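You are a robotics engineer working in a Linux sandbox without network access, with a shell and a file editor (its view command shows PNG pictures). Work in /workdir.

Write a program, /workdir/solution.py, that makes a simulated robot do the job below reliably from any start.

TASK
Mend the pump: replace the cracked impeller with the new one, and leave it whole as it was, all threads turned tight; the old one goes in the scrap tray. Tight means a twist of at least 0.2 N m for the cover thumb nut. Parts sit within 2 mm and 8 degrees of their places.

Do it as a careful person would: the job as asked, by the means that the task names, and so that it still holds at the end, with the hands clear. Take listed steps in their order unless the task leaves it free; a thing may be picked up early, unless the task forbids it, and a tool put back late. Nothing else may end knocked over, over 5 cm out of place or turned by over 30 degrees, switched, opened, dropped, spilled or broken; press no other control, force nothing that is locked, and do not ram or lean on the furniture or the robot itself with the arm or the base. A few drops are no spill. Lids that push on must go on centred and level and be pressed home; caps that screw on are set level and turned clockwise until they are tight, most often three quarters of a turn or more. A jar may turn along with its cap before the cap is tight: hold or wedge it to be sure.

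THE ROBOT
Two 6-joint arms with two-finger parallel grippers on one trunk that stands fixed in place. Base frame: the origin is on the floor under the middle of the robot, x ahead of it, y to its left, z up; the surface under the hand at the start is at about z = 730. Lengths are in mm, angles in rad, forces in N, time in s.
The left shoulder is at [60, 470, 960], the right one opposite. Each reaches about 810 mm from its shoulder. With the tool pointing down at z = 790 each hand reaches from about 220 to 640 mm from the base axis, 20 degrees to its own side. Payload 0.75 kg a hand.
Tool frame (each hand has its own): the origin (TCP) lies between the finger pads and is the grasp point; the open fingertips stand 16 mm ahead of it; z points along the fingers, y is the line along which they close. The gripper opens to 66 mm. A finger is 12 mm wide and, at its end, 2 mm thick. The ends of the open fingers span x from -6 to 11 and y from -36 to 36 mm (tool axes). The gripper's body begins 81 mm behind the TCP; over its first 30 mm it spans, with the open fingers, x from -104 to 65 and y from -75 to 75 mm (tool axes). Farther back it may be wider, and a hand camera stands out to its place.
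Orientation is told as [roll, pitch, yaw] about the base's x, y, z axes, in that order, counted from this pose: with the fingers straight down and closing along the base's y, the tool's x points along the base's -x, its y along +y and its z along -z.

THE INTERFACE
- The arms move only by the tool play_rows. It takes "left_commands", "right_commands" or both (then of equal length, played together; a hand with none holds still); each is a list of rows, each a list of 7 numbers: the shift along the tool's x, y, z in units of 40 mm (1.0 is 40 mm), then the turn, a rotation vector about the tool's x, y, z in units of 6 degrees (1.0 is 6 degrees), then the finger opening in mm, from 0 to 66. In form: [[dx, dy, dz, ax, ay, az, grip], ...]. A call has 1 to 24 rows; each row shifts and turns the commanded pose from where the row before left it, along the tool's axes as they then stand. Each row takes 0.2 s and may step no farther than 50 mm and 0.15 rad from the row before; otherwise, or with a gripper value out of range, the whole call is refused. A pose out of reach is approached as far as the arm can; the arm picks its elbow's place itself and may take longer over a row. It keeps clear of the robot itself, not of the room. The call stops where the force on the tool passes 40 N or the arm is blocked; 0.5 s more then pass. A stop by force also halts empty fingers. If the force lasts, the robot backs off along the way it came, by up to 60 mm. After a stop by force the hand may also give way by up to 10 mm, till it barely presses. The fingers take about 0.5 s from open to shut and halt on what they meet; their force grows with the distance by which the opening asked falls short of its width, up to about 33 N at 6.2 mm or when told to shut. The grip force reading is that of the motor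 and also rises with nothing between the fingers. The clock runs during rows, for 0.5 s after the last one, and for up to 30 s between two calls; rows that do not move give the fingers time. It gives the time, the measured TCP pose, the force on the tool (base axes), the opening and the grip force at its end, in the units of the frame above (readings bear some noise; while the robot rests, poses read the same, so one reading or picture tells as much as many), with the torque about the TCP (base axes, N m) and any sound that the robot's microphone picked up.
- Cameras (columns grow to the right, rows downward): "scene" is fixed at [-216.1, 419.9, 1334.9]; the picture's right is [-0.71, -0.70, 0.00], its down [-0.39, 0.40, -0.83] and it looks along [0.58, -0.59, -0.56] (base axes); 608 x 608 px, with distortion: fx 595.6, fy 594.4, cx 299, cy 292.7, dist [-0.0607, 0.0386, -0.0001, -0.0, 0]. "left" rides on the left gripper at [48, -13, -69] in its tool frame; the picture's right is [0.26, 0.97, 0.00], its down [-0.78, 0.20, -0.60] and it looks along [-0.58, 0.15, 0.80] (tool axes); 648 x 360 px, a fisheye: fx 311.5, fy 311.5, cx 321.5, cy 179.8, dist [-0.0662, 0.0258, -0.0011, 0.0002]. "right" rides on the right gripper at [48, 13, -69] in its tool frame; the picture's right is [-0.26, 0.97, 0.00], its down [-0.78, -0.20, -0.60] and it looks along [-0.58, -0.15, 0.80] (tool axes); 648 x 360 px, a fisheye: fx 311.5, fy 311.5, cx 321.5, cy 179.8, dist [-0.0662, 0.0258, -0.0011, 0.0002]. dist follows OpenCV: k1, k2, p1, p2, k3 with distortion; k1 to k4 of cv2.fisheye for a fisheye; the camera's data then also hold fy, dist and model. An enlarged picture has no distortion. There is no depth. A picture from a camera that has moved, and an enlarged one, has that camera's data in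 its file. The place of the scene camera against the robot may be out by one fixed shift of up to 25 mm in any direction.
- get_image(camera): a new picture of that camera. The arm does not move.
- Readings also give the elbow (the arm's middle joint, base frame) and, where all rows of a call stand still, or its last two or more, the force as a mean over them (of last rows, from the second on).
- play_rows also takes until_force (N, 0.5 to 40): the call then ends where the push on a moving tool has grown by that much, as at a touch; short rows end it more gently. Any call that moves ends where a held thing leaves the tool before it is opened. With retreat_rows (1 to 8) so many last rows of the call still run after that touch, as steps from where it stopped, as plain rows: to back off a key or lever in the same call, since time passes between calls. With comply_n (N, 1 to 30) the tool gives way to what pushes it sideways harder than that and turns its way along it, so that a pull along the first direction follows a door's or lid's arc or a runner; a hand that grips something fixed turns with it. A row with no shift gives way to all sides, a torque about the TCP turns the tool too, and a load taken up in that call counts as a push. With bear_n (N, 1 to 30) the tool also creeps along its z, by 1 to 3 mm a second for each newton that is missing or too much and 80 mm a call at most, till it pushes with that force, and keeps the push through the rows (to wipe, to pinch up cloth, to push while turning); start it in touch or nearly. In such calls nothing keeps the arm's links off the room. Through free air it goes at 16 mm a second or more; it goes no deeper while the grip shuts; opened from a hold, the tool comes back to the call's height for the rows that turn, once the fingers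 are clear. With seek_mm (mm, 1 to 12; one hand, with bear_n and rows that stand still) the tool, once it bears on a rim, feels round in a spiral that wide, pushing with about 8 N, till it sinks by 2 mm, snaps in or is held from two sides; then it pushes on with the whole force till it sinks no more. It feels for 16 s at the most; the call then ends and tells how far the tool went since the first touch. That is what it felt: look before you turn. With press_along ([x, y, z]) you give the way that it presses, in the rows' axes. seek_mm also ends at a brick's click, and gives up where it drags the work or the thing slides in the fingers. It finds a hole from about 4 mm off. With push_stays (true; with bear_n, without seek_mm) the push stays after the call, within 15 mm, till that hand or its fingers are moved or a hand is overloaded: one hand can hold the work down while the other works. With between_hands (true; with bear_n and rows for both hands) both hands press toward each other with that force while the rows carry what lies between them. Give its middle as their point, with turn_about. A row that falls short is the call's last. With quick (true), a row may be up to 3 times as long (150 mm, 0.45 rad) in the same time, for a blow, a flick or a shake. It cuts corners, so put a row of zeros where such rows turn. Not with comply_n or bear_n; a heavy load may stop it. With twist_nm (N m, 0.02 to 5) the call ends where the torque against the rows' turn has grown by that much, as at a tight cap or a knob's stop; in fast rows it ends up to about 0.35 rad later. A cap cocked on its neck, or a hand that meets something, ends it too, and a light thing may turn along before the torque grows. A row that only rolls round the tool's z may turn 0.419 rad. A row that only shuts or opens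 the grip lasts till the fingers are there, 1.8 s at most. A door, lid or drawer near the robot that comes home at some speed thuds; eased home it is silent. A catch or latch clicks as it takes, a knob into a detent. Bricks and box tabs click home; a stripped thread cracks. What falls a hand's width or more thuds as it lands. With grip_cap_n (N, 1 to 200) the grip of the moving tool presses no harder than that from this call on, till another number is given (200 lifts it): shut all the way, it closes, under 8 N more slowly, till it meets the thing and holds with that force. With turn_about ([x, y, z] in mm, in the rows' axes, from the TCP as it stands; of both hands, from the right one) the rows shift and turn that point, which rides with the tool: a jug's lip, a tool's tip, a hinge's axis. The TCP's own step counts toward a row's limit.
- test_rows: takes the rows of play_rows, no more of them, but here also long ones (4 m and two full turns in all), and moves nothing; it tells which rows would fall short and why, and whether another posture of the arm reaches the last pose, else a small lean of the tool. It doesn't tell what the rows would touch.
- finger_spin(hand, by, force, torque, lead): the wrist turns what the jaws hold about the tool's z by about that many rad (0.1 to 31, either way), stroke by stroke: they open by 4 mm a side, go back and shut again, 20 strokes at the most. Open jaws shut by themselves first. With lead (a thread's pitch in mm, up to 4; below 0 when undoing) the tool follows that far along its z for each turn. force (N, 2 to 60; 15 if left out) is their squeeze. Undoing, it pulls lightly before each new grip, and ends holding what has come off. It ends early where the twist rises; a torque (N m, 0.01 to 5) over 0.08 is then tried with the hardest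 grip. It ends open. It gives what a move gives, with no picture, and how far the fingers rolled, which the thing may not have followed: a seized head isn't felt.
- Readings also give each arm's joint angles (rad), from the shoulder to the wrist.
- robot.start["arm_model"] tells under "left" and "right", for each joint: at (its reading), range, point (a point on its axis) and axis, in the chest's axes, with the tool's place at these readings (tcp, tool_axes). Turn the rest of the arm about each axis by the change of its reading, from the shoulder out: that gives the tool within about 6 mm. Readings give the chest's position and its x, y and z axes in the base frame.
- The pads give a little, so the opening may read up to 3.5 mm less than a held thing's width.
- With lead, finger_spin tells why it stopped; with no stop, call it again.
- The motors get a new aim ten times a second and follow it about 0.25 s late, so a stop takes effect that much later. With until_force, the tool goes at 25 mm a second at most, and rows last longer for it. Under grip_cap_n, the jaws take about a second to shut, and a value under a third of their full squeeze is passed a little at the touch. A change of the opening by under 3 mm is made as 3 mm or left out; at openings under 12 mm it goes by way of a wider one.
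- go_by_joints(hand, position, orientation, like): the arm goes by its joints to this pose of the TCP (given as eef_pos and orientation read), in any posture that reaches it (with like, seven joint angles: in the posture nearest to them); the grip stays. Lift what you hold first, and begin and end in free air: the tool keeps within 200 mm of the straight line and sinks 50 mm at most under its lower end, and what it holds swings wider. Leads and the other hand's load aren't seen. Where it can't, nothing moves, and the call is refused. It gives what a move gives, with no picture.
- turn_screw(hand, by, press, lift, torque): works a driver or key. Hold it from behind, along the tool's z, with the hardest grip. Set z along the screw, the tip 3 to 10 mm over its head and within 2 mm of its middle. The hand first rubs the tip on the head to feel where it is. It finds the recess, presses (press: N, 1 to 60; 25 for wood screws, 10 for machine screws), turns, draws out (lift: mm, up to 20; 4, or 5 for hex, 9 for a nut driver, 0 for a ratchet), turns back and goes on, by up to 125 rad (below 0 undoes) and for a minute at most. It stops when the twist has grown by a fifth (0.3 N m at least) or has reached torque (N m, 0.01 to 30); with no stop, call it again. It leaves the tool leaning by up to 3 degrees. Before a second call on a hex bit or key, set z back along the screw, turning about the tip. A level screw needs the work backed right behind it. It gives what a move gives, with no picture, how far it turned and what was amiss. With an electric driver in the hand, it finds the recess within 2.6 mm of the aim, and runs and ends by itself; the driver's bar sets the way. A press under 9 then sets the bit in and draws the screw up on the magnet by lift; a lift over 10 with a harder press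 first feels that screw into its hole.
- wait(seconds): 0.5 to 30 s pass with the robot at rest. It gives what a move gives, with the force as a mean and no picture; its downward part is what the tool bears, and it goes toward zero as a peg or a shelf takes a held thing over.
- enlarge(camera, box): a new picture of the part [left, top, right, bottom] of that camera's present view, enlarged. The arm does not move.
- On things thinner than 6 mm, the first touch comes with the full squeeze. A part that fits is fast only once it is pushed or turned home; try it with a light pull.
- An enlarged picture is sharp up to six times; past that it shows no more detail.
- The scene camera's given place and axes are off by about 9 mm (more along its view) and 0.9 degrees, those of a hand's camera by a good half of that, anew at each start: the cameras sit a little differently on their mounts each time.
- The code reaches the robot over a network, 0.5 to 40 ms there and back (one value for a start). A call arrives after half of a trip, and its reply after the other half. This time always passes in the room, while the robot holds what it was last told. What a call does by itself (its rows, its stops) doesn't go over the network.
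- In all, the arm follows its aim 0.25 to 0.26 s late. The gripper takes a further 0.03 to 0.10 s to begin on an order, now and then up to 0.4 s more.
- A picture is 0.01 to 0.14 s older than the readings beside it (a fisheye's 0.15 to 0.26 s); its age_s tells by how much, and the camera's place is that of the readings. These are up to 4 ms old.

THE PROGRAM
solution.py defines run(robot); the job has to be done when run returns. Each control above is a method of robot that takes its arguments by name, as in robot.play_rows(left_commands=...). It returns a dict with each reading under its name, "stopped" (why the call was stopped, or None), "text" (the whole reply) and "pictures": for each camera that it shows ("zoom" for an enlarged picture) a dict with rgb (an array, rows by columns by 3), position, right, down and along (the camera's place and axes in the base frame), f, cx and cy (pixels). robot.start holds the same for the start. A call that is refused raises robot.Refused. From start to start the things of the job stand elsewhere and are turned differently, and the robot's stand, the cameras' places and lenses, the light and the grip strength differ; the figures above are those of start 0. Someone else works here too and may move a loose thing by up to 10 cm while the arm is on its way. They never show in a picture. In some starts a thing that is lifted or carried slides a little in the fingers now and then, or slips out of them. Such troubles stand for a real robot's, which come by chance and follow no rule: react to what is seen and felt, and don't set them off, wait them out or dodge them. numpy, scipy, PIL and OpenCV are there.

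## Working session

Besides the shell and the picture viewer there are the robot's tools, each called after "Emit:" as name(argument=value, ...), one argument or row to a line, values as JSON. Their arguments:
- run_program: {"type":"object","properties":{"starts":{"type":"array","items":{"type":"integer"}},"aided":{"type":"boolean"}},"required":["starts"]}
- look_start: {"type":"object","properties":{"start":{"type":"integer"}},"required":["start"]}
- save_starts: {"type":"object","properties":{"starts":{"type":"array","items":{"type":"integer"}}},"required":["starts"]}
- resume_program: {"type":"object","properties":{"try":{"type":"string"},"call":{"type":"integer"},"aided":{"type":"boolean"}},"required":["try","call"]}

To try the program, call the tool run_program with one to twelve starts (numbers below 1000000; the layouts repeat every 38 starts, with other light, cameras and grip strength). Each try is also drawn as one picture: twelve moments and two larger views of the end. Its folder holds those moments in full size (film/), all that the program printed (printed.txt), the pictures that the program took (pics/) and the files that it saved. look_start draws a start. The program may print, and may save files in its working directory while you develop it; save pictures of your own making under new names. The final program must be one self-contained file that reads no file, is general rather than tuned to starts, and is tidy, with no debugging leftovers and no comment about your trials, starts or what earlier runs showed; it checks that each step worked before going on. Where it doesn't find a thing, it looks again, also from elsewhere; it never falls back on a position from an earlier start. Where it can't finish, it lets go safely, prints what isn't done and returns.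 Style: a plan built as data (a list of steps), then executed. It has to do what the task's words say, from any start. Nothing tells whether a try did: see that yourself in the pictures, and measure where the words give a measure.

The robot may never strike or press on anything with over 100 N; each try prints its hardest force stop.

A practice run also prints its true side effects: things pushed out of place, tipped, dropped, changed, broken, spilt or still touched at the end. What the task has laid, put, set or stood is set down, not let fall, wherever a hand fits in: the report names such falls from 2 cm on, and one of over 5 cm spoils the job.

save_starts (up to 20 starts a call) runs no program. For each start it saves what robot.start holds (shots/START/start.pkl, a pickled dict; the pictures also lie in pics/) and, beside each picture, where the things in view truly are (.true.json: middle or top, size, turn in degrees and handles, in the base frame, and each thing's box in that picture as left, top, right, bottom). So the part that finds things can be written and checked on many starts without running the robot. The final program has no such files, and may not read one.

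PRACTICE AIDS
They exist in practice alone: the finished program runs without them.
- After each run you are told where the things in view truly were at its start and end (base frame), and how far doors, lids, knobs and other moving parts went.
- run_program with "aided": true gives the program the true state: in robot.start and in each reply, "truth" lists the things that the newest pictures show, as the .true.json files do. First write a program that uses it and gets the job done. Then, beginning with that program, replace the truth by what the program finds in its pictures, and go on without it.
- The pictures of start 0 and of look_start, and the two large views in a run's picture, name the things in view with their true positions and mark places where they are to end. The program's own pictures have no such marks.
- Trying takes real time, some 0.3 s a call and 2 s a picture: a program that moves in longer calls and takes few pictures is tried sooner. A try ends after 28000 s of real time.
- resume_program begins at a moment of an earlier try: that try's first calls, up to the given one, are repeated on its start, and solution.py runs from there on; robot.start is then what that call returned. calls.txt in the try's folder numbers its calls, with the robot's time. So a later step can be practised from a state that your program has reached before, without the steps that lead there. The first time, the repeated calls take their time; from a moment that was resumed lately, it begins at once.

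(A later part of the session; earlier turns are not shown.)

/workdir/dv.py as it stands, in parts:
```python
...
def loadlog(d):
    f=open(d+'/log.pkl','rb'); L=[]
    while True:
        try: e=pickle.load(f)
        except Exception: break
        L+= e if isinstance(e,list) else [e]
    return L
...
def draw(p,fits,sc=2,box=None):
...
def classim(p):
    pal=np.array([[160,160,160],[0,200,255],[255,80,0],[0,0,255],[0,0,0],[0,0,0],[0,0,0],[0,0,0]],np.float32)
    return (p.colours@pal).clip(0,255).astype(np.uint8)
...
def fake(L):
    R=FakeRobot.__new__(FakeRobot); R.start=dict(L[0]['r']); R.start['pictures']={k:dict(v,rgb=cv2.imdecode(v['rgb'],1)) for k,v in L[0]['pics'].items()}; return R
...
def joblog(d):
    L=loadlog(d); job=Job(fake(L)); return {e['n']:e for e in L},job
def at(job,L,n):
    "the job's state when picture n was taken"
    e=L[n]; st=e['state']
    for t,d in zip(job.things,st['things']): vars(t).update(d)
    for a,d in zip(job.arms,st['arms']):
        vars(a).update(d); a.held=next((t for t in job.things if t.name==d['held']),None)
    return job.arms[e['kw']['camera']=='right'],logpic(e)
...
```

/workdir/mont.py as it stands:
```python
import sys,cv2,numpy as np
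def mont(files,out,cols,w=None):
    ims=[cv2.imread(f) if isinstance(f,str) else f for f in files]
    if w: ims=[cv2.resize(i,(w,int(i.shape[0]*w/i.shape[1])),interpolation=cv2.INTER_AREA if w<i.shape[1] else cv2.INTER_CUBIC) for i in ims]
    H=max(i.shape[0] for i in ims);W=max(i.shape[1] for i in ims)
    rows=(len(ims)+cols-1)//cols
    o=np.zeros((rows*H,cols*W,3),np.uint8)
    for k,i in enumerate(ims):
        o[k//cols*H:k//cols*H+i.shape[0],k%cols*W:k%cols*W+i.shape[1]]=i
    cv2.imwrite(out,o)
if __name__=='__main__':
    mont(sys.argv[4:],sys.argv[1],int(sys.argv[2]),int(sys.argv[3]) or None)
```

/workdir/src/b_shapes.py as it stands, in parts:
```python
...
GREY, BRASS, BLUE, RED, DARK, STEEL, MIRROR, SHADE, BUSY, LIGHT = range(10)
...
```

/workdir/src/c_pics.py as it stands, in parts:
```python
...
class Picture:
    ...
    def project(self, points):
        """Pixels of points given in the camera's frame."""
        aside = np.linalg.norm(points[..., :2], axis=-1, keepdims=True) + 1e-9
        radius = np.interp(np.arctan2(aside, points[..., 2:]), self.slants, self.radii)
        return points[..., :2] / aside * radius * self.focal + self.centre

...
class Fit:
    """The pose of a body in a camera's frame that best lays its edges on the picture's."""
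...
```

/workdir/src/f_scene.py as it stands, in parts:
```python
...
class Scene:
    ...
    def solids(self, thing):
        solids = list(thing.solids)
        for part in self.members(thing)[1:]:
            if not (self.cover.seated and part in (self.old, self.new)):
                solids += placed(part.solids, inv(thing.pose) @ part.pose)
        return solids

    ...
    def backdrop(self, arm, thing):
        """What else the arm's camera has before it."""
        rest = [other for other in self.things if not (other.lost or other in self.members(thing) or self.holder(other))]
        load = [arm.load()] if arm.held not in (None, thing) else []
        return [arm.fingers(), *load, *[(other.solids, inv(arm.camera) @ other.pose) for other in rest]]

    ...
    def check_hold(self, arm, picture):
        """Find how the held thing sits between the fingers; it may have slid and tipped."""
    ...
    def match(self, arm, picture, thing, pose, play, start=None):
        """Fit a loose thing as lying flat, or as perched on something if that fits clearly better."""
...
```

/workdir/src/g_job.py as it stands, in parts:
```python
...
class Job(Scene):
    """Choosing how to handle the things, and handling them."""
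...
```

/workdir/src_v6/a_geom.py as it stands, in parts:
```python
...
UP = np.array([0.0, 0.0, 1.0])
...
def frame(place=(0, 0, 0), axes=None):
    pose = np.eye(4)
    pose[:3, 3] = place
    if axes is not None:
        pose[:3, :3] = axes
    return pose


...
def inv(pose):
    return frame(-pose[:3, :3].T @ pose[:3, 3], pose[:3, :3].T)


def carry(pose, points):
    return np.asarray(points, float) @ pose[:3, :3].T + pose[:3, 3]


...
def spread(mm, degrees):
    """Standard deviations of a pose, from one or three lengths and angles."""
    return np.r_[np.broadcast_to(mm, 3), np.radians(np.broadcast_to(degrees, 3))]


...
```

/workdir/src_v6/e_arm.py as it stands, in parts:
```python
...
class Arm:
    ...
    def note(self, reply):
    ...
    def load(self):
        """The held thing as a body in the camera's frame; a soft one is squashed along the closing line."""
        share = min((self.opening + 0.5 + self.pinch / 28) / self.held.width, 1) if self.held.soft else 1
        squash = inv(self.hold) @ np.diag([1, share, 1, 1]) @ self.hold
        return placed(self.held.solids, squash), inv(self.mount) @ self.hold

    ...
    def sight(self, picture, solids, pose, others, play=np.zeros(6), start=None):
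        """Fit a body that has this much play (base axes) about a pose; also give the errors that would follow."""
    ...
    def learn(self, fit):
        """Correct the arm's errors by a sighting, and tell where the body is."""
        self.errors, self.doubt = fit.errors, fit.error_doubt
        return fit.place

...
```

```bash
cd /workdir && grep -vE 'settled|stroke| pump OK|spot.* no ' runs/036_start30/dev.txt | cut -c1-190 | awk -F'[][ ]' '$2>130' | grep -vE 'grip (left|right) thumb nut.*open=2[45]' | head -130
```

```text
[136 253s] pull 6.27 T(349,-10,834 y45 t1) F=[4.3, 5.5, -3.5] M=[-0.19, 0.0, 0.02] open=24.5 ff=33.1 lag=[  1. -34.   2.   0.  -4.   1.]
[140 257s] r hold right thumb nut 0.86/128 waist [ 0.2 -0.2  8. ] change [-0.2  0.6 -0. ] (346.7,-10.3,841.9 y0.1 t1.3) T(347,-12,849 y45 t2) open 24.5
[140 257s] choose right thumb nut 1.78 ('right', '(375.1,-88.2,730.0 y-150.0 t0.0)', 'leans', array([0.03, 0.03]))
[145 267s] r hold right thumb nut 0.93/126 waist [-0.  -0.2  8.4] change [-0.1  0.   0.1] (374.7,-87.8,756.9 y-150.2 t0.5) T(373,-90,764 y-105 t2) open 24.5
[147 270s] down right thumb nut 1.23 F=[-6.9, -8.6, 8.2] M=[-0.23, -0.02, -0.03] open=24.5 ff=32.9 lag=[  2.  18.   4.  -8. -19.   4.]
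[151 274s] r resight right thumb nut no 0.40/129 arm [ 0. -0. -0.  0.  0. -0.] (374.4,-87.7,730.0 y-150.1 t0.0) T(374,-88,737 y-105 t0)
[151 274s] r spot right thumb nut [271. -45. 730.] OK 0.83/75 arm [ 0. -0. -0. -0. -0. -0.] (271.0,-45.4,730.0 y-149.3 t0.0) T(374,-88,737 y-105 t0)
[151 274s] r spot right thumb nut [277. -53. 743.] OK 0.63/80 arm [ 0. -0.  0. -0. -0. -0.] (274.3,-44.0,742.9 y-56.6 t90.0) T(374,-88,737 y-105 t0)
[151 274s] TROUBLE unscrew the right thumb nut and lay it aside the right thumb nut is not where it was
[157 286s] r spot right thumb nut [375. -87. 730.] OK 0.90/75 arm [ 0.  0. -0.  0.  0. -0.] (374.2,-87.9,730.0 y-150.0 t0.0) T(374,-88,737 y-105 t0)
[157 286s] r spot right thumb nut [271. -45. 730.] OK 0.84/60 arm [ 0. -0.  0. -0. -0. -0.] (271.1,-44.9,730.0 y-150.5 t0.0) T(374,-88,737 y-105 t0)
[157 286s] r spot right thumb nut [253. -41. 730.] OK 0.84/60 arm [ 0.  0. -0. -0. -0.  0.] (271.0,-44.9,730.0 y-150.5 t0.0) T(374,-88,737 y-105 t0)
[157 286s] r spot right thumb nut [375. -87. 744.] OK 0.67/97 arm [-0. -0.  0. -0.  0.  0.] (375.1,-87.0,744.0 y-150.0 t180.0) T(374,-88,737 y-105 t0)
[160 291s] r spot right thumb nut [374. -88. 730.] OK 0.91/96 arm [-0.   0.  -0.1  0.   0.   0. ] (374.4,-87.9,730.0 y-149.6 t0.0) T(374,-88,737 y-105 t0)
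[160 291s] r spot right thumb nut [374. -88. 730.] OK 0.91/96 arm [-0.   0.  -0.1  0.   0.   0. ] (374.4,-87.9,730.0 y-149.7 t0.0) T(374,-88,737 y-105 t0)
[160 291s] r spot right thumb nut [390. -94. 730.] OK 0.91/96 arm [-0.   0.  -0.1  0.   0.  -0. ] (374.4,-87.9,730.0 y-149.3 t0.0) T(374,-88,737 y-105 t0)
[160 291s] r spot right thumb nut [ 368. -104.  730.] OK 0.91/96 arm [ 0.   0.  -0.1  0.   0.   0. ] (374.4,-87.9,730.0 y-149.3 t0.0) T(374,-88,737 y-105 t0)
[160 291s] r spot right thumb nut [358. -82. 730.] OK 0.91/96 arm [ 0.  0. -0.  0.  0.  0.] (374.4,-87.9,730.0 y-149.6 t0.0) T(374,-88,737 y-105 t0)
[160 291s] r spot right thumb nut [374. -88. 744.] OK 0.67/121 arm [-0. -0.  0. -0.  0.  0.] (375.4,-87.1,744.0 y-149.4 t180.0) T(374,-88,737 y-105 t0)
[160 291s] r spot right thumb nut [390. -94. 744.] OK 0.67/121 arm [-0. -0.  0. -0.  0. -0.] (375.4,-87.1,744.0 y-149.4 t180.0) T(374,-88,737 y-105 t0)
[160 291s] r spot right thumb nut [ 368. -104.  744.] OK 0.67/121 arm [ 0. -0.  0. -0. -0.  0.] (375.4,-87.1,744.0 y-149.4 t180.0) T(374,-88,737 y-105 t0)
[160 291s] r spot right thumb nut [358. -82. 744.] OK 0.67/121 arm [-0.  0.  0. -0. -0.  0.] (375.4,-87.1,744.0 y-149.4 t180.0) T(374,-88,737 y-105 t0)
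[160 291s] choose right thumb nut 2.73 ('right', '(345.1,-73.2,730.0 y-150.0 t0.0)', 'leans', array([0.12, 0.12]))
[164 298s] r resight right thumb nut OK 0.66/124 arm [ 0.  0. -0.  0.  0.  0.] (374.5,-88.0,730.0 y-149.6 t0.0) T(374,-88,737 y-105 t0)
[164 298s] r spot right thumb nut [374. -88. 730.] OK 0.66/124 arm [ 0.  0. -0.  0.  0. -0.] (374.5,-88.0,730.0 y-149.0 t0.0) T(374,-88,737 y-105 t0)
[164 298s] r spot right thumb nut [272. -46. 730.] OK 0.93/67 arm [ 0. -0. -0. -0. -0. -0.] (271.0,-45.5,730.0 y-150.2 t0.0) T(374,-88,737 y-105 t0)
[164 298s] r spot right thumb nut [254. -48. 730.] OK 0.93/66 arm [ 0. -0. -0. -0.  0.  0.] (271.0,-45.6,730.0 y-150.3 t0.0) T(374,-88,737 y-105 t0)
[164 298s] r spot right thumb nut [ 498. -159.  743.] OK 0.62/77 arm [-0. -0. -0.  0.  0. -0.] (497.9,-165.7,760.4 y72.3 t75.9) T(374,-88,737 y-105 t0)
[167 303s] r resight right thumb nut no 0.41/130 arm [ 0.   0.  -0.1  0.   0.  -0. ] (374.6,-88.0,730.0 y-149.7 t0.0) T(374,-88,737 y-105 t0)
[167 303s] r spot right thumb nut [271. -46. 730.] OK 0.89/85 arm [-0. -0. -0. -0.  0. -0.] (271.4,-46.0,730.0 y-149.9 t0.0) T(374,-88,737 y-105 t0)
[167 303s] TROUBLE unscrew the right thumb nut and lay it aside the right thumb nut is not where it was
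[173 314s] r spot right thumb nut [375. -87. 730.] OK 0.92/75 arm [ 0.  0. -0.  0.  0. -0.] (374.0,-87.9,730.0 y-149.7 t0.0) T(374,-88,737 y-105 t0)
[173 314s] r spot right thumb nut [271. -45. 730.] OK 0.82/64 arm [ 0. -0.  0. -0. -0.  0.] (270.9,-45.1,730.0 y-149.5 t0.0) T(374,-88,737 y-105 t0)
[173 314s] r spot right thumb nut [375. -87. 744.] OK 0.68/96 arm [-0. -0.  0. -0.  0.  0.] (375.0,-87.2,744.0 y-149.6 t180.0) T(374,-88,737 y-105 t0)
[176 321s] r spot right thumb nut [375. -87. 730.] OK 0.92/76 arm [ 0.  0. -0.  0. -0. -0.] (373.7,-86.8,730.0 y-150.0 t0.0) T(374,-88,737 y-105 t0)
[176 321s] r spot right thumb nut [375. -87. 744.] OK 0.68/98 arm [-0. -0.  0. -0.  0.  0.] (374.6,-87.4,744.0 y-149.9 t180.0) T(374,-88,737 y-105 t0)
[179 330s] r spot right thumb nut [375. -87. 730.] OK 0.77/76 arm [ 0. -0. -0. -0. -0. -0.] (374.6,-87.1,730.0 y-149.6 t0.0) T(374,-88,737 y-105 t0)
[179 330s] r spot right thumb nut [271. -45. 730.] OK 0.86/57 arm [-0.  0.  0.  0. -0.  0.] (271.3,-45.3,730.0 y-149.5 t0.0) T(374,-88,737 y-105 t0)
[179 330s] r spot right thumb nut [375. -87. 744.] OK 0.73/112 arm [-0. -0.  0. -0.  0.  0.] (374.7,-87.1,745.7 y-149.5 t172.3) T(374,-88,737 y-105 t0)
[182 337s] r spot right thumb nut [375. -87. 744.] OK 0.63/62 arm [-0.  0. -0.  0.  0.  0.] (375.5,-86.4,744.0 y-149.6 t180.0) T(374,-88,737 y-105 t0)
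[185 343s] r spot right thumb nut [375. -87. 730.] OK 0.87/63 arm [ 0.  0. -0.  0.  0. -0.] (374.5,-86.4,730.0 y-149.4 t0.0) T(374,-88,737 y-105 t0)
[185 343s] r spot right thumb nut [341.  86. 828.] OK 0.89/61 arm [-0.  0.  0.  0.  0.  0.] (339.3,93.1,848.5 y-179.4 t93.3) T(374,-88,737 y-105 t0)
[185 343s] r spot right thumb nut [375. -87. 744.] OK 0.64/80 arm [ 0.  0. -0.  0.  0.  0.] (374.9,-86.1,744.0 y-149.5 t180.0) T(374,-88,737 y-105 t0)
[192 359s] l spot right thumb nut [338. 187. 743.] OK 0.59/56 arm [-0.  0. -0.  0.  0. -0.] (333.6,183.7,760.0 y-136.9 t101.7) T(374,-88,737 y-105 t0)
[212 401s] r spot right thumb nut [374. -87. 730.] OK 0.89/99 arm [ 0.  0. -0.  0.  0.  0.] (374.5,-87.6,730.0 y-149.3 t0.0) T(374,-88,737 y-105 t0)
[212 401s] r spot right thumb nut [ 364. -101.  730.] OK 0.89/99 arm [ 0.  0. -0.  0.  0.  0.] (374.5,-87.7,730.0 y-149.3 t0.0) T(374,-88,737 y-105 t0)
[212 401s] r spot right thumb nut [358. -81. 730.] OK 0.90/99 arm [ 0.  0. -0.  0.  0.  0.] (374.4,-87.6,730.0 y-149.1 t0.0) T(374,-88,737 y-105 t0)
[212 401s] r spot right thumb nut [374. -87. 744.] OK 0.76/133 arm [-0.   0.  -0.1  0.   0.   0. ] (375.0,-87.5,745.1 y-149.8 t171.1) T(374,-88,737 y-105 t0)
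[212 401s] r spot right thumb nut [ 364. -101.  744.] OK 0.76/133 arm [ 0.   0.  -0.1  0.   0.   0. ] (375.0,-87.5,745.2 y-149.8 t171.0) T(374,-88,737 y-105 t0)
[212 401s] r spot right thumb nut [358. -81. 744.] OK 0.76/131 arm [ 0.   0.  -0.1  0.   0.   0. ] (374.9,-87.5,745.3 y-149.8 t171.1) T(374,-88,737 y-105 t0)
[212 401s] choose right thumb nut 2.73 ('right', '(345.1,-73.2,730.0 y-150.0 t0.0)', 'leans', array([0.12, 0.12]))
[216 410s] r resight right thumb nut OK 0.59/124 arm [ 0.  0. -0.  0.  0.  0.] (374.6,-87.8,730.0 y-149.2 t0.0) T(374,-88,737 y-105 t0)
[216 410s] r spot right thumb nut [374. -88. 730.] OK 0.59/124 arm [ 0.  0. -0.  0.  0.  0.] (374.6,-87.8,730.0 y-149.6 t0.0) T(374,-88,737 y-105 t0)
[216 410s] r spot right thumb nut [270. -46. 730.] OK 0.90/68 arm [ 0. -0. -0. -0.  0. -0.] (271.0,-45.5,730.0 y-149.5 t0.0) T(374,-88,737 y-105 t0)
[219 416s] r resight right thumb nut no 0.42/131 arm [ 0.  0. -0.  0.  0.  0.] (374.6,-88.0,730.0 y-149.3 t0.0) T(374,-88,737 y-105 t0)
[219 416s] r spot right thumb nut [271. -46. 730.] OK 0.89/75 arm [ 0.  0.  0.  0. -0.  0.] (271.3,-46.1,730.0 y-148.7 t0.0) T(374,-88,737 y-105 t0)
[219 416s] TROUBLE unscrew the right thumb nut and lay it aside the right thumb nut is not where it was
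[226 429s] r spot right thumb nut [375. -87. 730.] OK 0.94/76 arm [ 0.  0. -0.  0.  0. -0.] (374.4,-88.0,730.0 y-149.0 t0.0) T(374,-88,737 y-105 t0)
[226 429s] r spot right thumb nut [271. -45. 730.] OK 0.84/64 arm [ 0. -0.  0. -0. -0. -0.] (270.9,-45.2,730.0 y-149.0 t0.0) T(374,-88,737 y-105 t0)
[226 429s] r spot right thumb nut [375. -87. 744.] OK 0.68/96 arm [-0. -0.  0. -0.  0.  0.] (375.3,-87.1,744.0 y-148.9 t180.0) T(374,-88,737 y-105 t0)
[226 429s] r spot right thumb nut [271. -45. 744.] OK 0.59/97 arm [-0. -0. -0. -0.  0.  0.] (272.7,-48.8,755.3 y-149.4 t176.4) T(374,-88,737 y-105 t0)
[229 436s] r spot right thumb nut [375. -87. 730.] OK 0.94/76 arm [ 0. -0. -0.  0. -0. -0.] (373.8,-86.8,730.0 y-149.4 t0.0) T(374,-88,737 y-105 t0)
[229 436s] r spot right thumb nut [375. -87. 744.] OK 0.68/98 arm [-0. -0.  0. -0.  0.  0.] (375.0,-87.4,744.0 y-149.3 t180.0) T(374,-88,737 y-105 t0)
[232 446s] r spot right thumb nut [375. -87. 730.] OK 0.76/75 arm [ 0. -0. -0. -0.  0. -0.] (374.5,-87.1,730.0 y-149.6 t0.0) T(374,-88,737 y-105 t0)
[232 446s] r spot right thumb nut [271. -45. 730.] OK 0.74/56 arm [ 0.  0.  0.  0. -0. -0.] (270.9,-45.1,730.0 y-149.3 t0.0) T(374,-88,737 y-105 t0)
[232 446s] r spot right thumb nut [383. -96. 743.] OK 0.64/69 arm [ 0. -0.  0.  0. -0. -0.] (380.0,-93.9,744.9 y129.5 t101.7) T(374,-88,737 y-105 t0)
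[232 446s] r spot right thumb nut [375. -87. 744.] OK 0.72/110 arm [-0. -0.  0. -0.  0. -0.] (374.4,-87.0,745.4 y-149.1 t172.3) T(374,-88,737 y-105 t0)
[235 454s] r spot right thumb nut [375. -87. 744.] OK 0.66/63 arm [-0.  0. -0.  0.  0.  0.] (375.7,-86.2,744.0 y-149.0 t180.0) T(374,-88,737 y-105 t0)
[238 462s] r spot right thumb nut [375. -87. 730.] OK 0.88/62 arm [ 0. -0. -0.  0.  0. -0.] (374.5,-86.4,730.0 y-149.1 t0.0) T(374,-88,737 y-105 t0)
[238 462s] r spot right thumb nut [341.  87. 828.] OK 0.89/60 arm [-0.  0.  0.  0.  0.  0.] (340.1,93.9,848.3 y-178.8 t93.6) T(374,-88,737 y-105 t0)
[238 462s] r spot right thumb nut [375. -87. 744.] OK 0.63/79 arm [ 0.  0. -0.  0.  0.  0.] (374.9,-86.0,744.0 y-149.2 t180.0) T(374,-88,737 y-105 t0)
[267 526s] r spot right thumb nut [375. -87. 730.] OK 0.92/74 arm [ 0.  0. -0. -0.  0. -0.] (374.3,-88.1,730.0 y-149.1 t0.0) T(374,-88,737 y-105 t0)
[267 526s] r spot right thumb nut [271. -45. 730.] OK 0.78/58 arm [ 0.  0.  0.  0. -0.  0.] (271.1,-45.7,730.0 y-149.2 t0.0) T(374,-88,737 y-105 t0)
[267 526s] r spot right thumb nut [375. -87. 744.] OK 0.68/93 arm [-0. -0. -0. -0.  0. -0.] (374.9,-86.3,744.0 y-149.1 t180.0) T(374,-88,737 y-105 t0)
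[270 532s] r spot right thumb nut [375. -87. 730.] OK 0.82/71 arm [-0.  0.  0.  0. -0. -0.] (374.4,-87.4,730.0 y-149.0 t0.0) T(374,-88,737 y-105 t0)
[270 532s] r spot right thumb nut [357. -91. 730.] OK 0.82/71 arm [-0.  0.  0. -0. -0.  0.] (374.3,-87.4,730.0 y-149.0 t0.0) T(374,-88,737 y-105 t0)
[270 532s] r spot right thumb nut [374. -83. 743.] OK 0.75/68 arm [ 0. -0. -0. -0. -0. -0.] (370.1,-79.6,741.9 y-60.2 t83.9) T(374,-88,737 y-105 t0)
[274 544s] l spot right thumb nut [348. 201. 743.] OK 0.66/63 arm [ 0. -0.  0.  0. -0. -0.] (346.0,191.8,742.9 y-179.1 t90.0) T(374,-88,737 y-105 t0)
[277 550s] l spot right thumb nut [346. 192. 743.] OK 0.60/77 arm [-0.  0.  0.  0. -0.  0.] (346.1,193.2,742.9 y-179.2 t90.0) T(374,-88,737 y-105 t0)
[281 561s] r spot right thumb nut [270. -45. 730.] OK 0.98/103 arm [-0. -0.  0.  0. -0. -0.] (270.5,-44.7,730.0 y-148.7 t0.0) T(374,-88,737 y-105 t0)
[281 561s] r spot right thumb nut [254. -51. 730.] OK 0.98/105 arm [-0.  0.  0.  0. -0. -0.] (270.5,-44.7,730.0 y-149.9 t0.0) T(374,-88,737 y-105 t0)
[281 561s] r spot right thumb nut [276. -29. 730.] OK 0.98/103 arm [-0. -0.  0.  0. -0. -0.] (270.5,-44.7,730.0 y-148.7 t0.0) T(374,-88,737 y-105 t0)
[281 561s] r spot right thumb nut [284. -55. 730.] OK 0.98/104 arm [ 0. -0.  0.  0. -0. -0.] (270.5,-44.7,730.0 y-148.7 t0.0) T(374,-88,737 y-105 t0)
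[281 561s] r spot right thumb nut [254. -51. 744.] OK 0.65/82 arm [-0.  0. -0.  0.  0.  0.] (270.8,-44.1,744.0 y-148.9 t180.0) T(374,-88,737 y-105 t0)
[281 561s] r spot right thumb nut [276. -29. 744.] OK 0.64/82 arm [-0.  0.  0.  0.  0.  0.] (270.8,-44.0,744.0 y-149.2 t180.0) T(374,-88,737 y-105 t0)
[281 561s] r spot right thumb nut [284. -55. 744.] OK 0.65/82 arm [-0. -0.  0.  0.  0. -0.] (270.8,-44.1,744.0 y-149.0 t180.0) T(374,-88,737 y-105 t0)
[288 579s] l spot right thumb nut [373. -68. 743.] OK 0.61/64 arm [ 0.  0.  0.  0. -0.  0.] (378.8,-67.6,742.9 y-103.3 t90.0) T(374,-88,737 y-105 t0)
[292 590s] r spot right thumb nut [375. -88. 730.] OK 0.84/101 arm [ 0. -0. -0.  0.  0. -0.] (374.5,-87.7,730.0 y-149.4 t0.0) T(374,-88,737 y-105 t0)
[292 590s] r spot right thumb nut [365. -74. 730.] OK 0.84/101 arm [ 0.  0. -0. -0.  0.  0.] (374.5,-87.7,730.0 y-149.4 t0.0) T(374,-88,737 y-105 t0)
[292 590s] r spot right thumb nut [357. -90. 730.] OK 0.84/101 arm [ 0.  0. -0. -0.  0.  0.] (374.5,-87.7,730.0 y-149.5 t0.0) T(374,-88,737 y-105 t0)
[292 590s] r spot right thumb nut [375. -88. 744.] OK 0.77/132 arm [-0. -0.  0. -0.  0. -0.] (374.4,-87.6,745.4 y-149.3 t172.8) T(374,-88,737 y-105 t0)
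[292 590s] r spot right thumb nut [365. -74. 744.] OK 0.77/132 arm [-0.  0.  0. -0.  0.  0.] (374.4,-87.5,745.3 y-149.4 t172.8) T(374,-88,737 y-105 t0)
[292 590s] r spot right thumb nut [357. -90. 744.] OK 0.77/132 arm [-0.  0.  0. -0.  0.  0.] (374.4,-87.6,745.4 y-149.3 t172.8) T(374,-88,737 y-105 t0)
[292 590s] choose right thumb nut 240.05 ('right', '(390.1,-202.2,746.1 y-81.6 t104.9)', 'leans', array([0.62, 0.65]))
[296 600s] r resight right thumb nut OK 0.61/165 arm [-0.  0. -0. -0.  0.  0.] (379.7,-87.9,748.5 y-150.8 t167.4) T(374,-88,737 y-105 t0)
[296 600s] r spot right thumb nut [376. -88. 730.] OK 0.83/128 arm [-0.   0.  -0.1 -0.   0.   0. ] (375.4,-87.5,730.0 y-148.3 t0.0) T(374,-88,737 y-105 t0)
[296 600s] r spot right thumb nut [376. -88. 744.] OK 0.61/165 arm [-0.   0.  -0.1 -0.   0.   0. ] (380.3,-87.9,749.0 y-152.9 t167.7) T(374,-88,737 y-105 t0)
[296 600s] choose right thumb nut inf None
[296 600s] choose right thumb nut 2.73 ('right', '(345.1,-73.2,730.0 y-150.0 t0.0)', 'leans', array([0.12, 0.12]))
[301 613s] r resight right thumb nut OK 0.71/122 arm [-0. -0. -0.  0.  0. -0.] (374.5,-87.9,730.0 y-148.3 t0.0) T(374,-88,737 y-105 t0)
[304 615s] r resight right thumb nut no 0.52/130 arm [ 0.  0. -0.  0. -0.  0.] (374.5,-88.0,730.0 y-148.2 t0.0) T(374,-88,737 y-105 t0)
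[304 615s] r spot right thumb nut [270. -46. 730.] OK 0.84/84 arm [-0. -0. -0. -0.  0. -0.] (271.3,-46.0,730.0 y-148.3 t0.0) T(374,-88,737 y-105 t0)
[314 631s] r hold right thumb nut 0.95/119 waist [ 0.1 -0.3 12.6] change [-0.3  1.4  0.6] (369.1,-91.3,839.7 y-148.9 t2.9) T(369,-92,847 y-105 t2) open 24.1
[314 631s] choose right thumb nut 2.32 ('right', '(345.1,-73.2,730.0 y-150.0 t0.0)', 'leans', array([0.14, 0.14]))
[319 637s] r hold right thumb nut 0.81/119 waist [-0.2 -0.3 13. ] change [-0.1 -0.6  0.3] (343.8,-73.6,756.3 y-149.9 t0.6) T(343,-75,764 y-105 t2) open 24.1
[321 640s] down right thumb nut -0.69 F=[-4.2, -6.1, 5.6] M=[-0.23, 0.11, -0.02] open=24.1 ff=32.9 lag=[ 2. 16. -3. -1. -3.  0.]
[325 644s] r resight right thumb nut no 0.53/129 arm [-0. -0. -0.  0.  0. -0.] (344.8,-71.5,730.0 y-150.0 t0.0) T(345,-71,737 y-105 t0)
[325 644s] r spot right thumb nut [271. -45. 730.] OK 0.89/90 arm [ 0. -0. -0. -0.  0. -0.] (270.7,-45.6,730.0 y-149.7 t0.0) T(345,-71,737 y-105 t0)
[325 644s] DONE unscrew the right thumb nut and lay it aside cpu 159.21
[325 644s] choose cover 12.4 ('right', '(390.1,-148.2,730.0 y-30.0 t0.0)', 'leans', array([0.24, 0.24]))
[340 666s] grip cover F=[2.7, 3.2, -0.6] M=[-0.21, 0.03, 0.01] open=29.0 ff=32.6 lag=[  3. -14.   8.   0.  -7.   1.]
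[344 671s] r hold cover 0.91/189 waist [ 2.7 -0.3 13. ] change [-0.4  0.5  0.1] (348.8,45.5,840.3 y-0.0 t2.1) T(349,44,851 y0 t1) open 29.0
[344 671s] choose cover 5.14 ('right', '(390.1,-148.2,730.0 y-30.0 t0.0)', 'leans', array([0.25, 0.25]))
[349 677s] r hold cover 0.92/208 waist [ 2.6 -0.4 13. ] change [0.  0.2 0.3] (388.1,-148.3,753.8 y-30.4 t0.6) T(388,-149,763 y-30 t0) open 29.0
[351 681s] down cover 0.3 F=[-3.4, -3.9, 7.5] M=[-0.26, -0.08, -0.07] open=29.0 ff=33.3 lag=[  4.  12.  11. -17. -10.  18.]
[355 685s] r resight cover OK 0.96/180 arm [ 0.1 -0.   0.1 -0.  -0.1  0. ] (390.2,-147.0,730.0 y-29.8 t0.1) T(390,-147,741 y-30 t0)
[355 685s] DONE lay the cover aside cpu 160.84
[355 685s] choose cracked impeller 9.03 ('left', '(339.5,196.4,733.9 y14.8 t0.0)', 'leans', array([0., 0.]))
[369 704s] grip cracked impeller F=[-4.3, 5.5, -0.9] M=[-0.1, -0.12, -0.07] open=16.1 ff=33.3 lag=[-1.  1. -1.  2. -3.  1.]
[373 709s] l hold cracked impeller 0.82/170 waist [ 2.1  0.  11.4] change [ 0.1 -0.9 -0.3] (347.7,50.5,834.3 y0.4 t1.4) T(348,48,857 y0 t2) open 16.4
[373 709s] choose cracked impeller 0.03 ('left', '(339.5,196.4,733.9 y14.8 t0.0)', 'leans', array([0.03, 0.03]))
[377 713s] l hold cracked impeller 0.92/178 waist [ 2.1 -0.  16.7] change [ 0.1 -0.  -0.3] (242.6,119.5,843.8 y16.7 t2.5) T(242,118,864 y17 t2) open 16.4
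[377 713s] l resight scrap tray OK 0.90/143 arm [ 0.1 -0.1  0.  -0.1 -0.   0. ] (339.3,196.6,729.9 y-0.3 t0.1) T(340,195,741 y0 t0)
[377 713s] choose cracked impeller 0.04 ('left', '(339.3,196.6,733.9 y14.7 t0.1)', 'leans', array([0.03, 0.03]))
[377 713s] choose cracked impeller 3.74 ('left', '(240.1,106.8,730.0 y-120.0 t0.0)', 'leans', array([0.03, 0.03]))
[381 722s] l hold cracked impeller 0.75/183 waist [ 2.  -0.1 17.8] change [-0.1 -0.3  0. ] (240.2,104.6,756.9 y-119.7 t0.3) T(241,103,778 y-120 t2) open 16.4
[383 726s] down cracked impeller 1.23 F=[1.6, -1.2, 8.6] M=[0.38, 0.25, 0.0] open=16.4 ff=32.7 lag=[-1. 22.  5.  5. -6. -8.]
[387 729s] l resight cracked impeller no 0.41/266 arm [-0. -0.  0. -0.  0.  0.] (240.4,106.2,730.0 y-120.3 t0.0) T(241,104,752 y-120 t0)
[387 729s] TROUBLE put the cracked impeller in the scrap tray the cracked impeller is not where it was
[393 746s] l spot cracked impeller [241. 105. 730.] OK 0.69/190 arm [-0.  -0.  -0.1  0.   0.  -0. ] (240.6,105.9,730.0 y-120.3 t0.0) T(241,104,752 y-120 t0)
```

View /workdir/runs/036_start30/film.png

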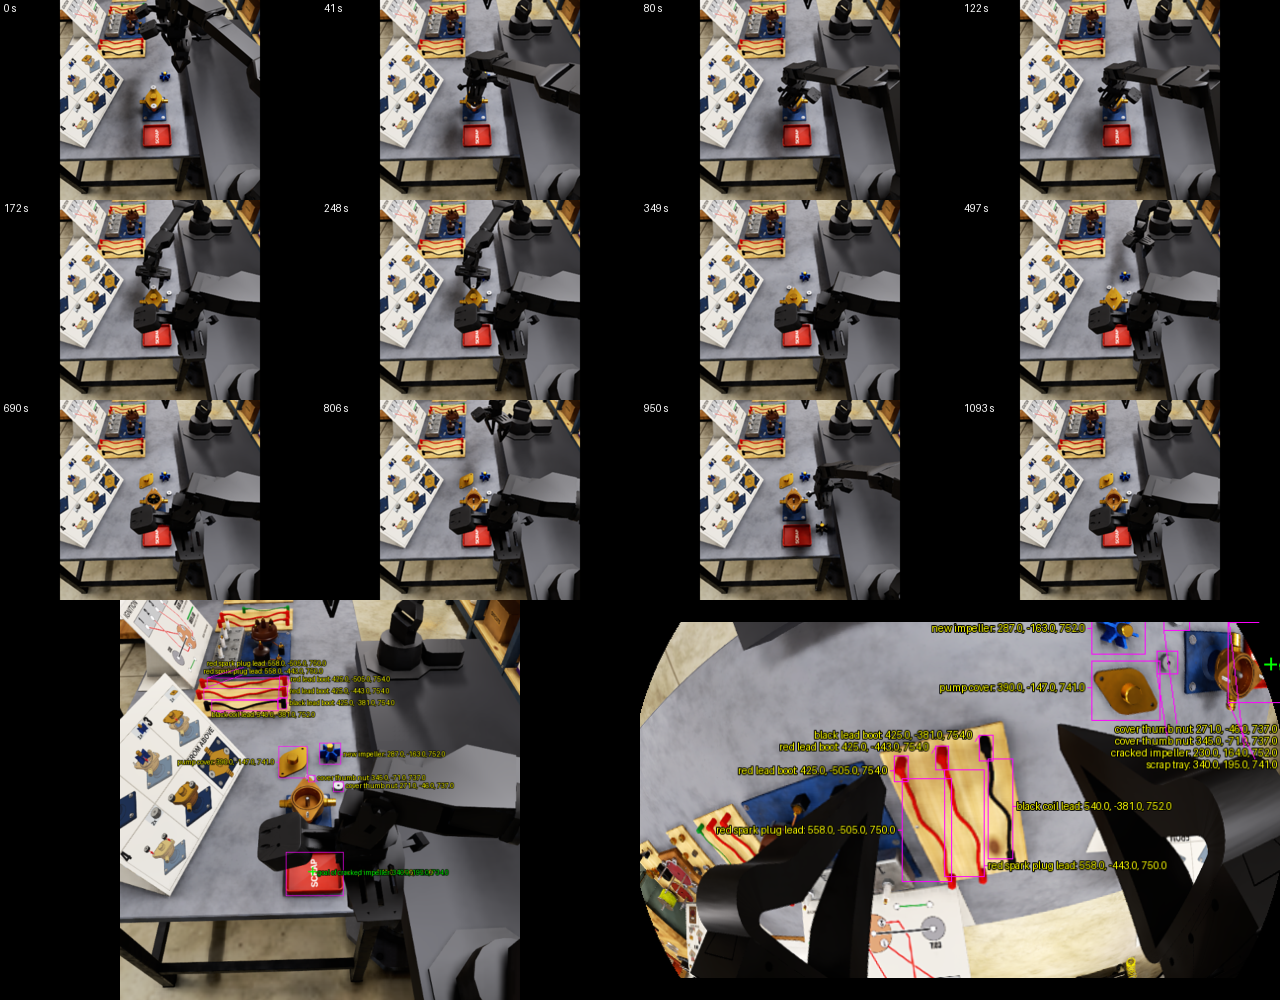

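```bash
cd /workdir && grep -vE 'settled|stroke| pump OK|spot.* no ' runs/036_start30/dev.txt | cut -c1-190 | awk -F'[][ ]' '$2>=393' | grep -E 'resight|TROUBLE|grip|choose|hold|down' | head -40; grep -E "resight new|TROUBLE" runs/036_start16/dev.txt | cut -c1-170; cat > t45.py <<'EOF'
from dv import *
ims=[]
for a in sys.argv[1:]:
    run,n,name=a.split(':'); n=int(n)
    L,job=joblog('runs/'+run); arm,p=at(job,L,n); arm.note(L[n-1]['r'])
    th=job.nuts[int(name[-1])] if 'nut' in name else getattr(job,name)
    f=arm.sight(p,job.solids(job.pump),job.pump.pose,job.backdrop(arm,job.pump))
    if f.sure: arm.learn(f)
    fit=job.match(arm,p,th,th.pose,spread((3,3,.3),(.2,.2,5)))
    print(a,f'{fit.support:.2f}/{fit.seen:.0f}')
    q=p.project(carry(fit.pose,UP*14)); c=[cv2.getRectSubPix(im,(600,500),tuple(map(float,q*3))) for im in (draw(p,[fit],3),cv2.resize(classim(p) if 0 else np.uint8(np.clip(p.colours[...,[DARK,GREY,BRASS]]*255,0,255)),None,fx=3,fy=3))]
    ims+=c
mont(ims,'v/a.png',2)
EOF
python t45.py 036_start30:151:nut1 036_start30:387:old
```

```text
[437 908s] TROUBLE put the cracked impeller in the scrap tray the cracked impeller can't be found
[446 940s] choose cracked impeller 0.83 ('left', '(339.3,196.6,733.9 y14.7 t0.1)', 'leans', array([0., 0.]))
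[450 951s] l resight cracked impeller no 0.00/259 arm [0. 0. 0. 0. 0. 0.] (239.8,106.2,730.0 y-120.2 t0.1) T(230,164,752 y-122 t0)
[450 951s] TROUBLE put the cracked impeller in the scrap tray the cracked impeller is not where it was
[466 1002s] choose cracked impeller 2.25 ('left', '(339.3,196.6,733.9 y14.7 t0.1)', 'leans', array([0.12, 0.12]))
[470 1014s] l resight cracked impeller no 0.27/250 arm [ 0.   0.   0.1 -0.   0.   0. ] (228.8,166.8,730.0 y-121.6 t0.0) T(230,164,752 y-122 t0)
[470 1014s] TROUBLE put the cracked impeller in the scrap tray the cracked impeller is not where it was
[486 1062s] choose cracked impeller 2.25 ('left', '(339.3,196.6,733.9 y14.7 t0.1)', 'leans', array([0.12, 0.12]))
[490 1075s] l resight cracked impeller no 0.31/259 arm [ 0.   0.   0.2 -0.   0.   0. ] (228.9,167.0,730.1 y-121.7 t0.0) T(230,164,752 y-122 t0)
[490 1075s] TROUBLE put the cracked impeller in the scrap tray the cracked impeller is not where it was
[211 348s] r resight new impeller no 0.00/268 arm [0. 0. 0. 0. 0. 0.] (411.3,-81.3,730.0 y22.7 t0.0) T(390,-139,752 y-27 t0)
[211 348s] TROUBLE fit the new impeller the new impeller is not where it was
[225 366s] r resight new impeller OK 0.93/264 arm [-0.   0.   0.1  0.1 -0.  -0. ] (378.2,-141.8,730.0 y32.3 t0.0) T(390,-139,752 y-27 t0)
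[228 369s] r resight new impeller OK 0.93/288 arm [ 0.   0.   0.2  0.  -0.  -0. ] (378.4,-141.4,730.1 y32.3 t0.1) T(390,-139,752 y-27 t0)
[250 397s] r resight new impeller OK 0.88/260 arm [-0.  -0.  -0.1  0.   0.   0. ] (405.6,-11.4,729.9 y29.4 t0.0) T(417,-9,752 y-30 t0)
[256 408s] l resight new impeller OK 0.85/230 arm [ 0.   0.   0.1 -0.  -0.   0. ] (406.0,-11.1,730.1 y29.6 t0.0) T(417,-9,752 y-30 t0)
[259 411s] l resight new impeller OK 0.86/266 arm [-0.   0.   0.1 -0.   0.   0. ] (405.8,-11.4,730.2 y29.7 t0.0) T(417,-9,752 y-30 t0)
036_start30:151:nut1 0.40/129
036_start30:387:old 0.41/266
```

View /workdir/v/a.png

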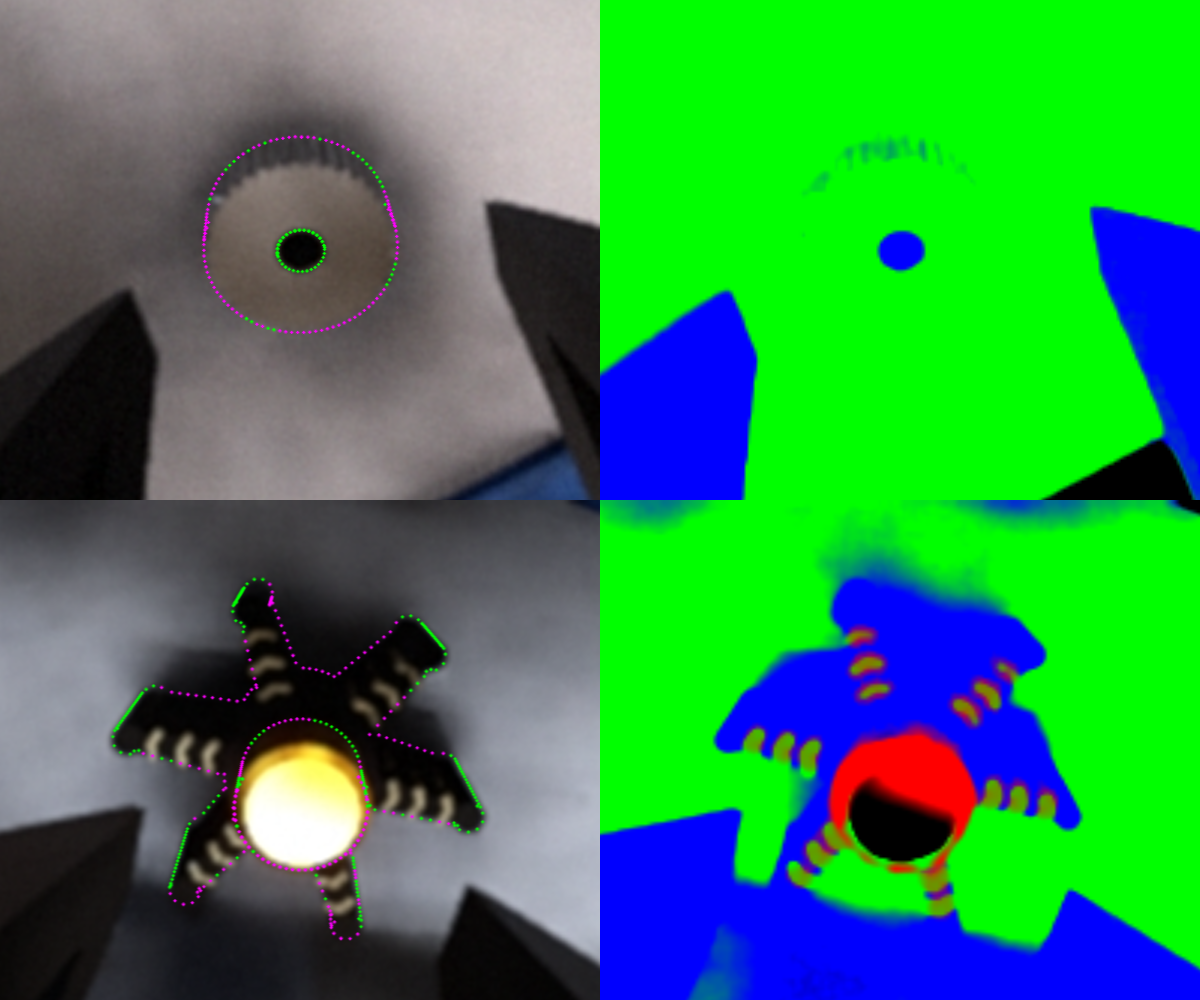

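```bash
cd /workdir && cat > t46a.py <<'EOF'
# collect cases
from dv import *
import re,os
C=[]
for d in sorted(glob.glob('runs/02[6-9]_*')+glob.glob('runs/03[016]_*')):
    if not os.path.exists(d+'/dev.txt'): continue
    L=None; seen=set()
    for l in open(d+'/dev.txt'):
        m=re.match(r'\[(\d+) .*?\] \w (seated|hold|resight|spot) ((?:left|right) thumb nut|cover|\w+ impeller|scrap tray).*? (\d\.\d\d)/(\d+)',l)
        if not m or (m[1],m[2]) in seen: continue
        if m[2]=='spot' and not (d.endswith('036_start30') and 'cracked' in m[3]): continue
        seen.add((m[1],m[2]))
        if L is None: L={e['n']:e for e in loadlog(d)}
        n=int(m[1])
        if not L[n].get('state'): continue
        C.append(dict(run=d[5:],n=n,kind=m[2],name=m[3],support=float(m[4]),e=L[n],prev=L[n-1]['r']))
    if L: C.append(dict(start=L[0],run=d[5:]))
pickle.dump(C,open('cases.pkl','wb')); print(len(C))
EOF
python t46a.py; cat > t46.py <<'EOF'
from dv import *
import collections,multiprocessing as mp
C=pickle.load(open('cases.pkl','rb')); starts={c['run']:c['start'] for c in C if 'start' in c}; C=[c for c in C if 'n' in c and c['kind']!='spot' and c['support']>0.2]
jobs={}
def one(c):
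    if c['run'] not in jobs: jobs[c['run']]=Job(fake([starts[c['run']]]))
    job=jobs[c['run']]; arm,p=at(job,{c['n']:c['e']},c['n']); arm.note(c['prev']); th=next(t for t in job.things if t.name==c['name']); neg=None
    if c['kind']=='hold':
        job.check_hold(arm,p); solids,guess=arm.load(); f=Fit(p,solids,guess,spread(2,3),job.backdrop(arm,arm.held),inv(arm.hold)@frame(arm.held.pad),(5,3,2)); pose=arm.mount@f.pose; ps=None
    else:
        if arm.held: job.check_hold(arm,p)
        g=arm.sight(p,job.solids(job.pump),job.pump.pose,job.backdrop(arm,job.pump)); ps=g.support if g.seen>55 else None
        if g.sure: arm.learn(g)
        if c['kind']=='seated': f=arm.sight(p,th.solids,th.pose,job.backdrop(arm,th),spread((1,1,2),(1,1,3)))
        else:
            f=job.match(arm,p,th,th.pose,spread((3,3,.3),(.2,.2,5)))
            a=c['n']; g=arm.sight(p,th.solids,frame(np.r_[np.cos(a),np.sin(a),0]*(45 if 'nut' in th.name else 75))@th.pose,job.backdrop(arm,th),spread((3,3,.3),(.2,.2,5))); neg=g.support if g.seen>30 else None
        pose=f.place
    return c['run'],c['n'],c['kind'],c['name'].split()[-1] if 'nut' in c['name'] else c['name'],f.support,f.seen,pose,neg,ps
t=time.time()
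with mp.Pool(2) as P: R=P.map(one,C,20)
pickle.dump(R,open(f'res_{sys.argv[1]}.pkl','wb'))
B={r[:3]:r for r in pickle.load(open('res_base.pkl','rb'))}
G=collections.defaultdict(list)
for r in R: G[r[2],r[3]].append(r)
for k,v in sorted(G.items()):
    v.sort(key=lambda r:r[4]); N=[r[7] for r in v if r[7] is not None]; D=[np.linalg.norm((r[6]-B[r[:3]][6])[:3,3]) for r in v]
    print(k,len(v),np.percentile([r[4] for r in v],[0,5,20,50]),'neg',np.percentile(N,[50,90,100]) if N else '','moved',np.percentile(D,[50,95,100]),[(r[0][2:],r[1]) for r in v[:2]])
print('pump',np.percentile([r[8] for r in R if r[8] is not None],[0,5,20,50]),time.time()-t)
EOF
timeout 560 python t46.py base
```

```text
807
('hold', 'cover') 90 [0.02 0.8  0.9  0.95] neg  moved [0. 0. 0.] [('6_start4', 167), ('1_start46', 286)]
('hold', 'cracked impeller') 64 [0.74 0.78 0.83 0.86] neg  moved [0. 0. 0.] [('1_start58', 317), ('6_start30', 381)]
('hold', 'new impeller') 52 [0.73 0.8  0.83 0.88] neg  moved [0. 0. 0.] [('1_start93', 382), ('1_start40', 216)]
('hold', 'nut') 167 [0.65 0.74 0.8  0.86] neg  moved [0. 0. 0.] [('6_start4', 72), ('6_start16', 67)]
('resight', 'cover') 54 [0.77 0.84 0.92 0.98] neg [0.06 0.15 0.28] moved [0. 0. 0.] [('1_start46', 437), ('6_start35', 252)]
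('resight', 'cracked impeller') 39 [0.27 0.4  0.68 0.82] neg [0.03 0.19 0.36] moved [0. 0. 0.] [('6_start30', 470), ('6_start30', 490)]
('resight', 'new impeller') 50 [0.59 0.65 0.85 0.87] neg [0.01 0.13 0.23] moved [0. 0. 0.] [('7_start63', 211), ('7_start63', 222)]
('resight', 'nut') 120 [0.3  0.51 0.63 0.77] neg [0.03 0.25 0.57] moved [0. 0. 0.] [('0_start52', 95), ('6_start30', 151)]
('resight', 'scrap tray') 18 [0.31 0.39 0.86 0.93] neg [0.1  0.39 0.47] moved [0. 0. 0.] [('7_start55', 416), ('7_start67', 184)]
('seated', 'cover') 16 [0.83 0.83 0.85 0.9 ] neg  moved [0. 0. 0.] [('6_start8', 394), ('6_start35', 287)]
('seated', 'new impeller') 17 [0.56 0.61 0.64 0.71] neg  moved [0. 0. 0.] [('1_start40', 229), ('6_start4', 268)]
('seated', 'nut') 65 [0.63 0.7  0.84 0.88] neg  moved [0. 0. 0.] [('7_start50', 372), ('6_start8', 631)]
pump [0.22 0.57 0.7  0.81] 102.41195321083069
```

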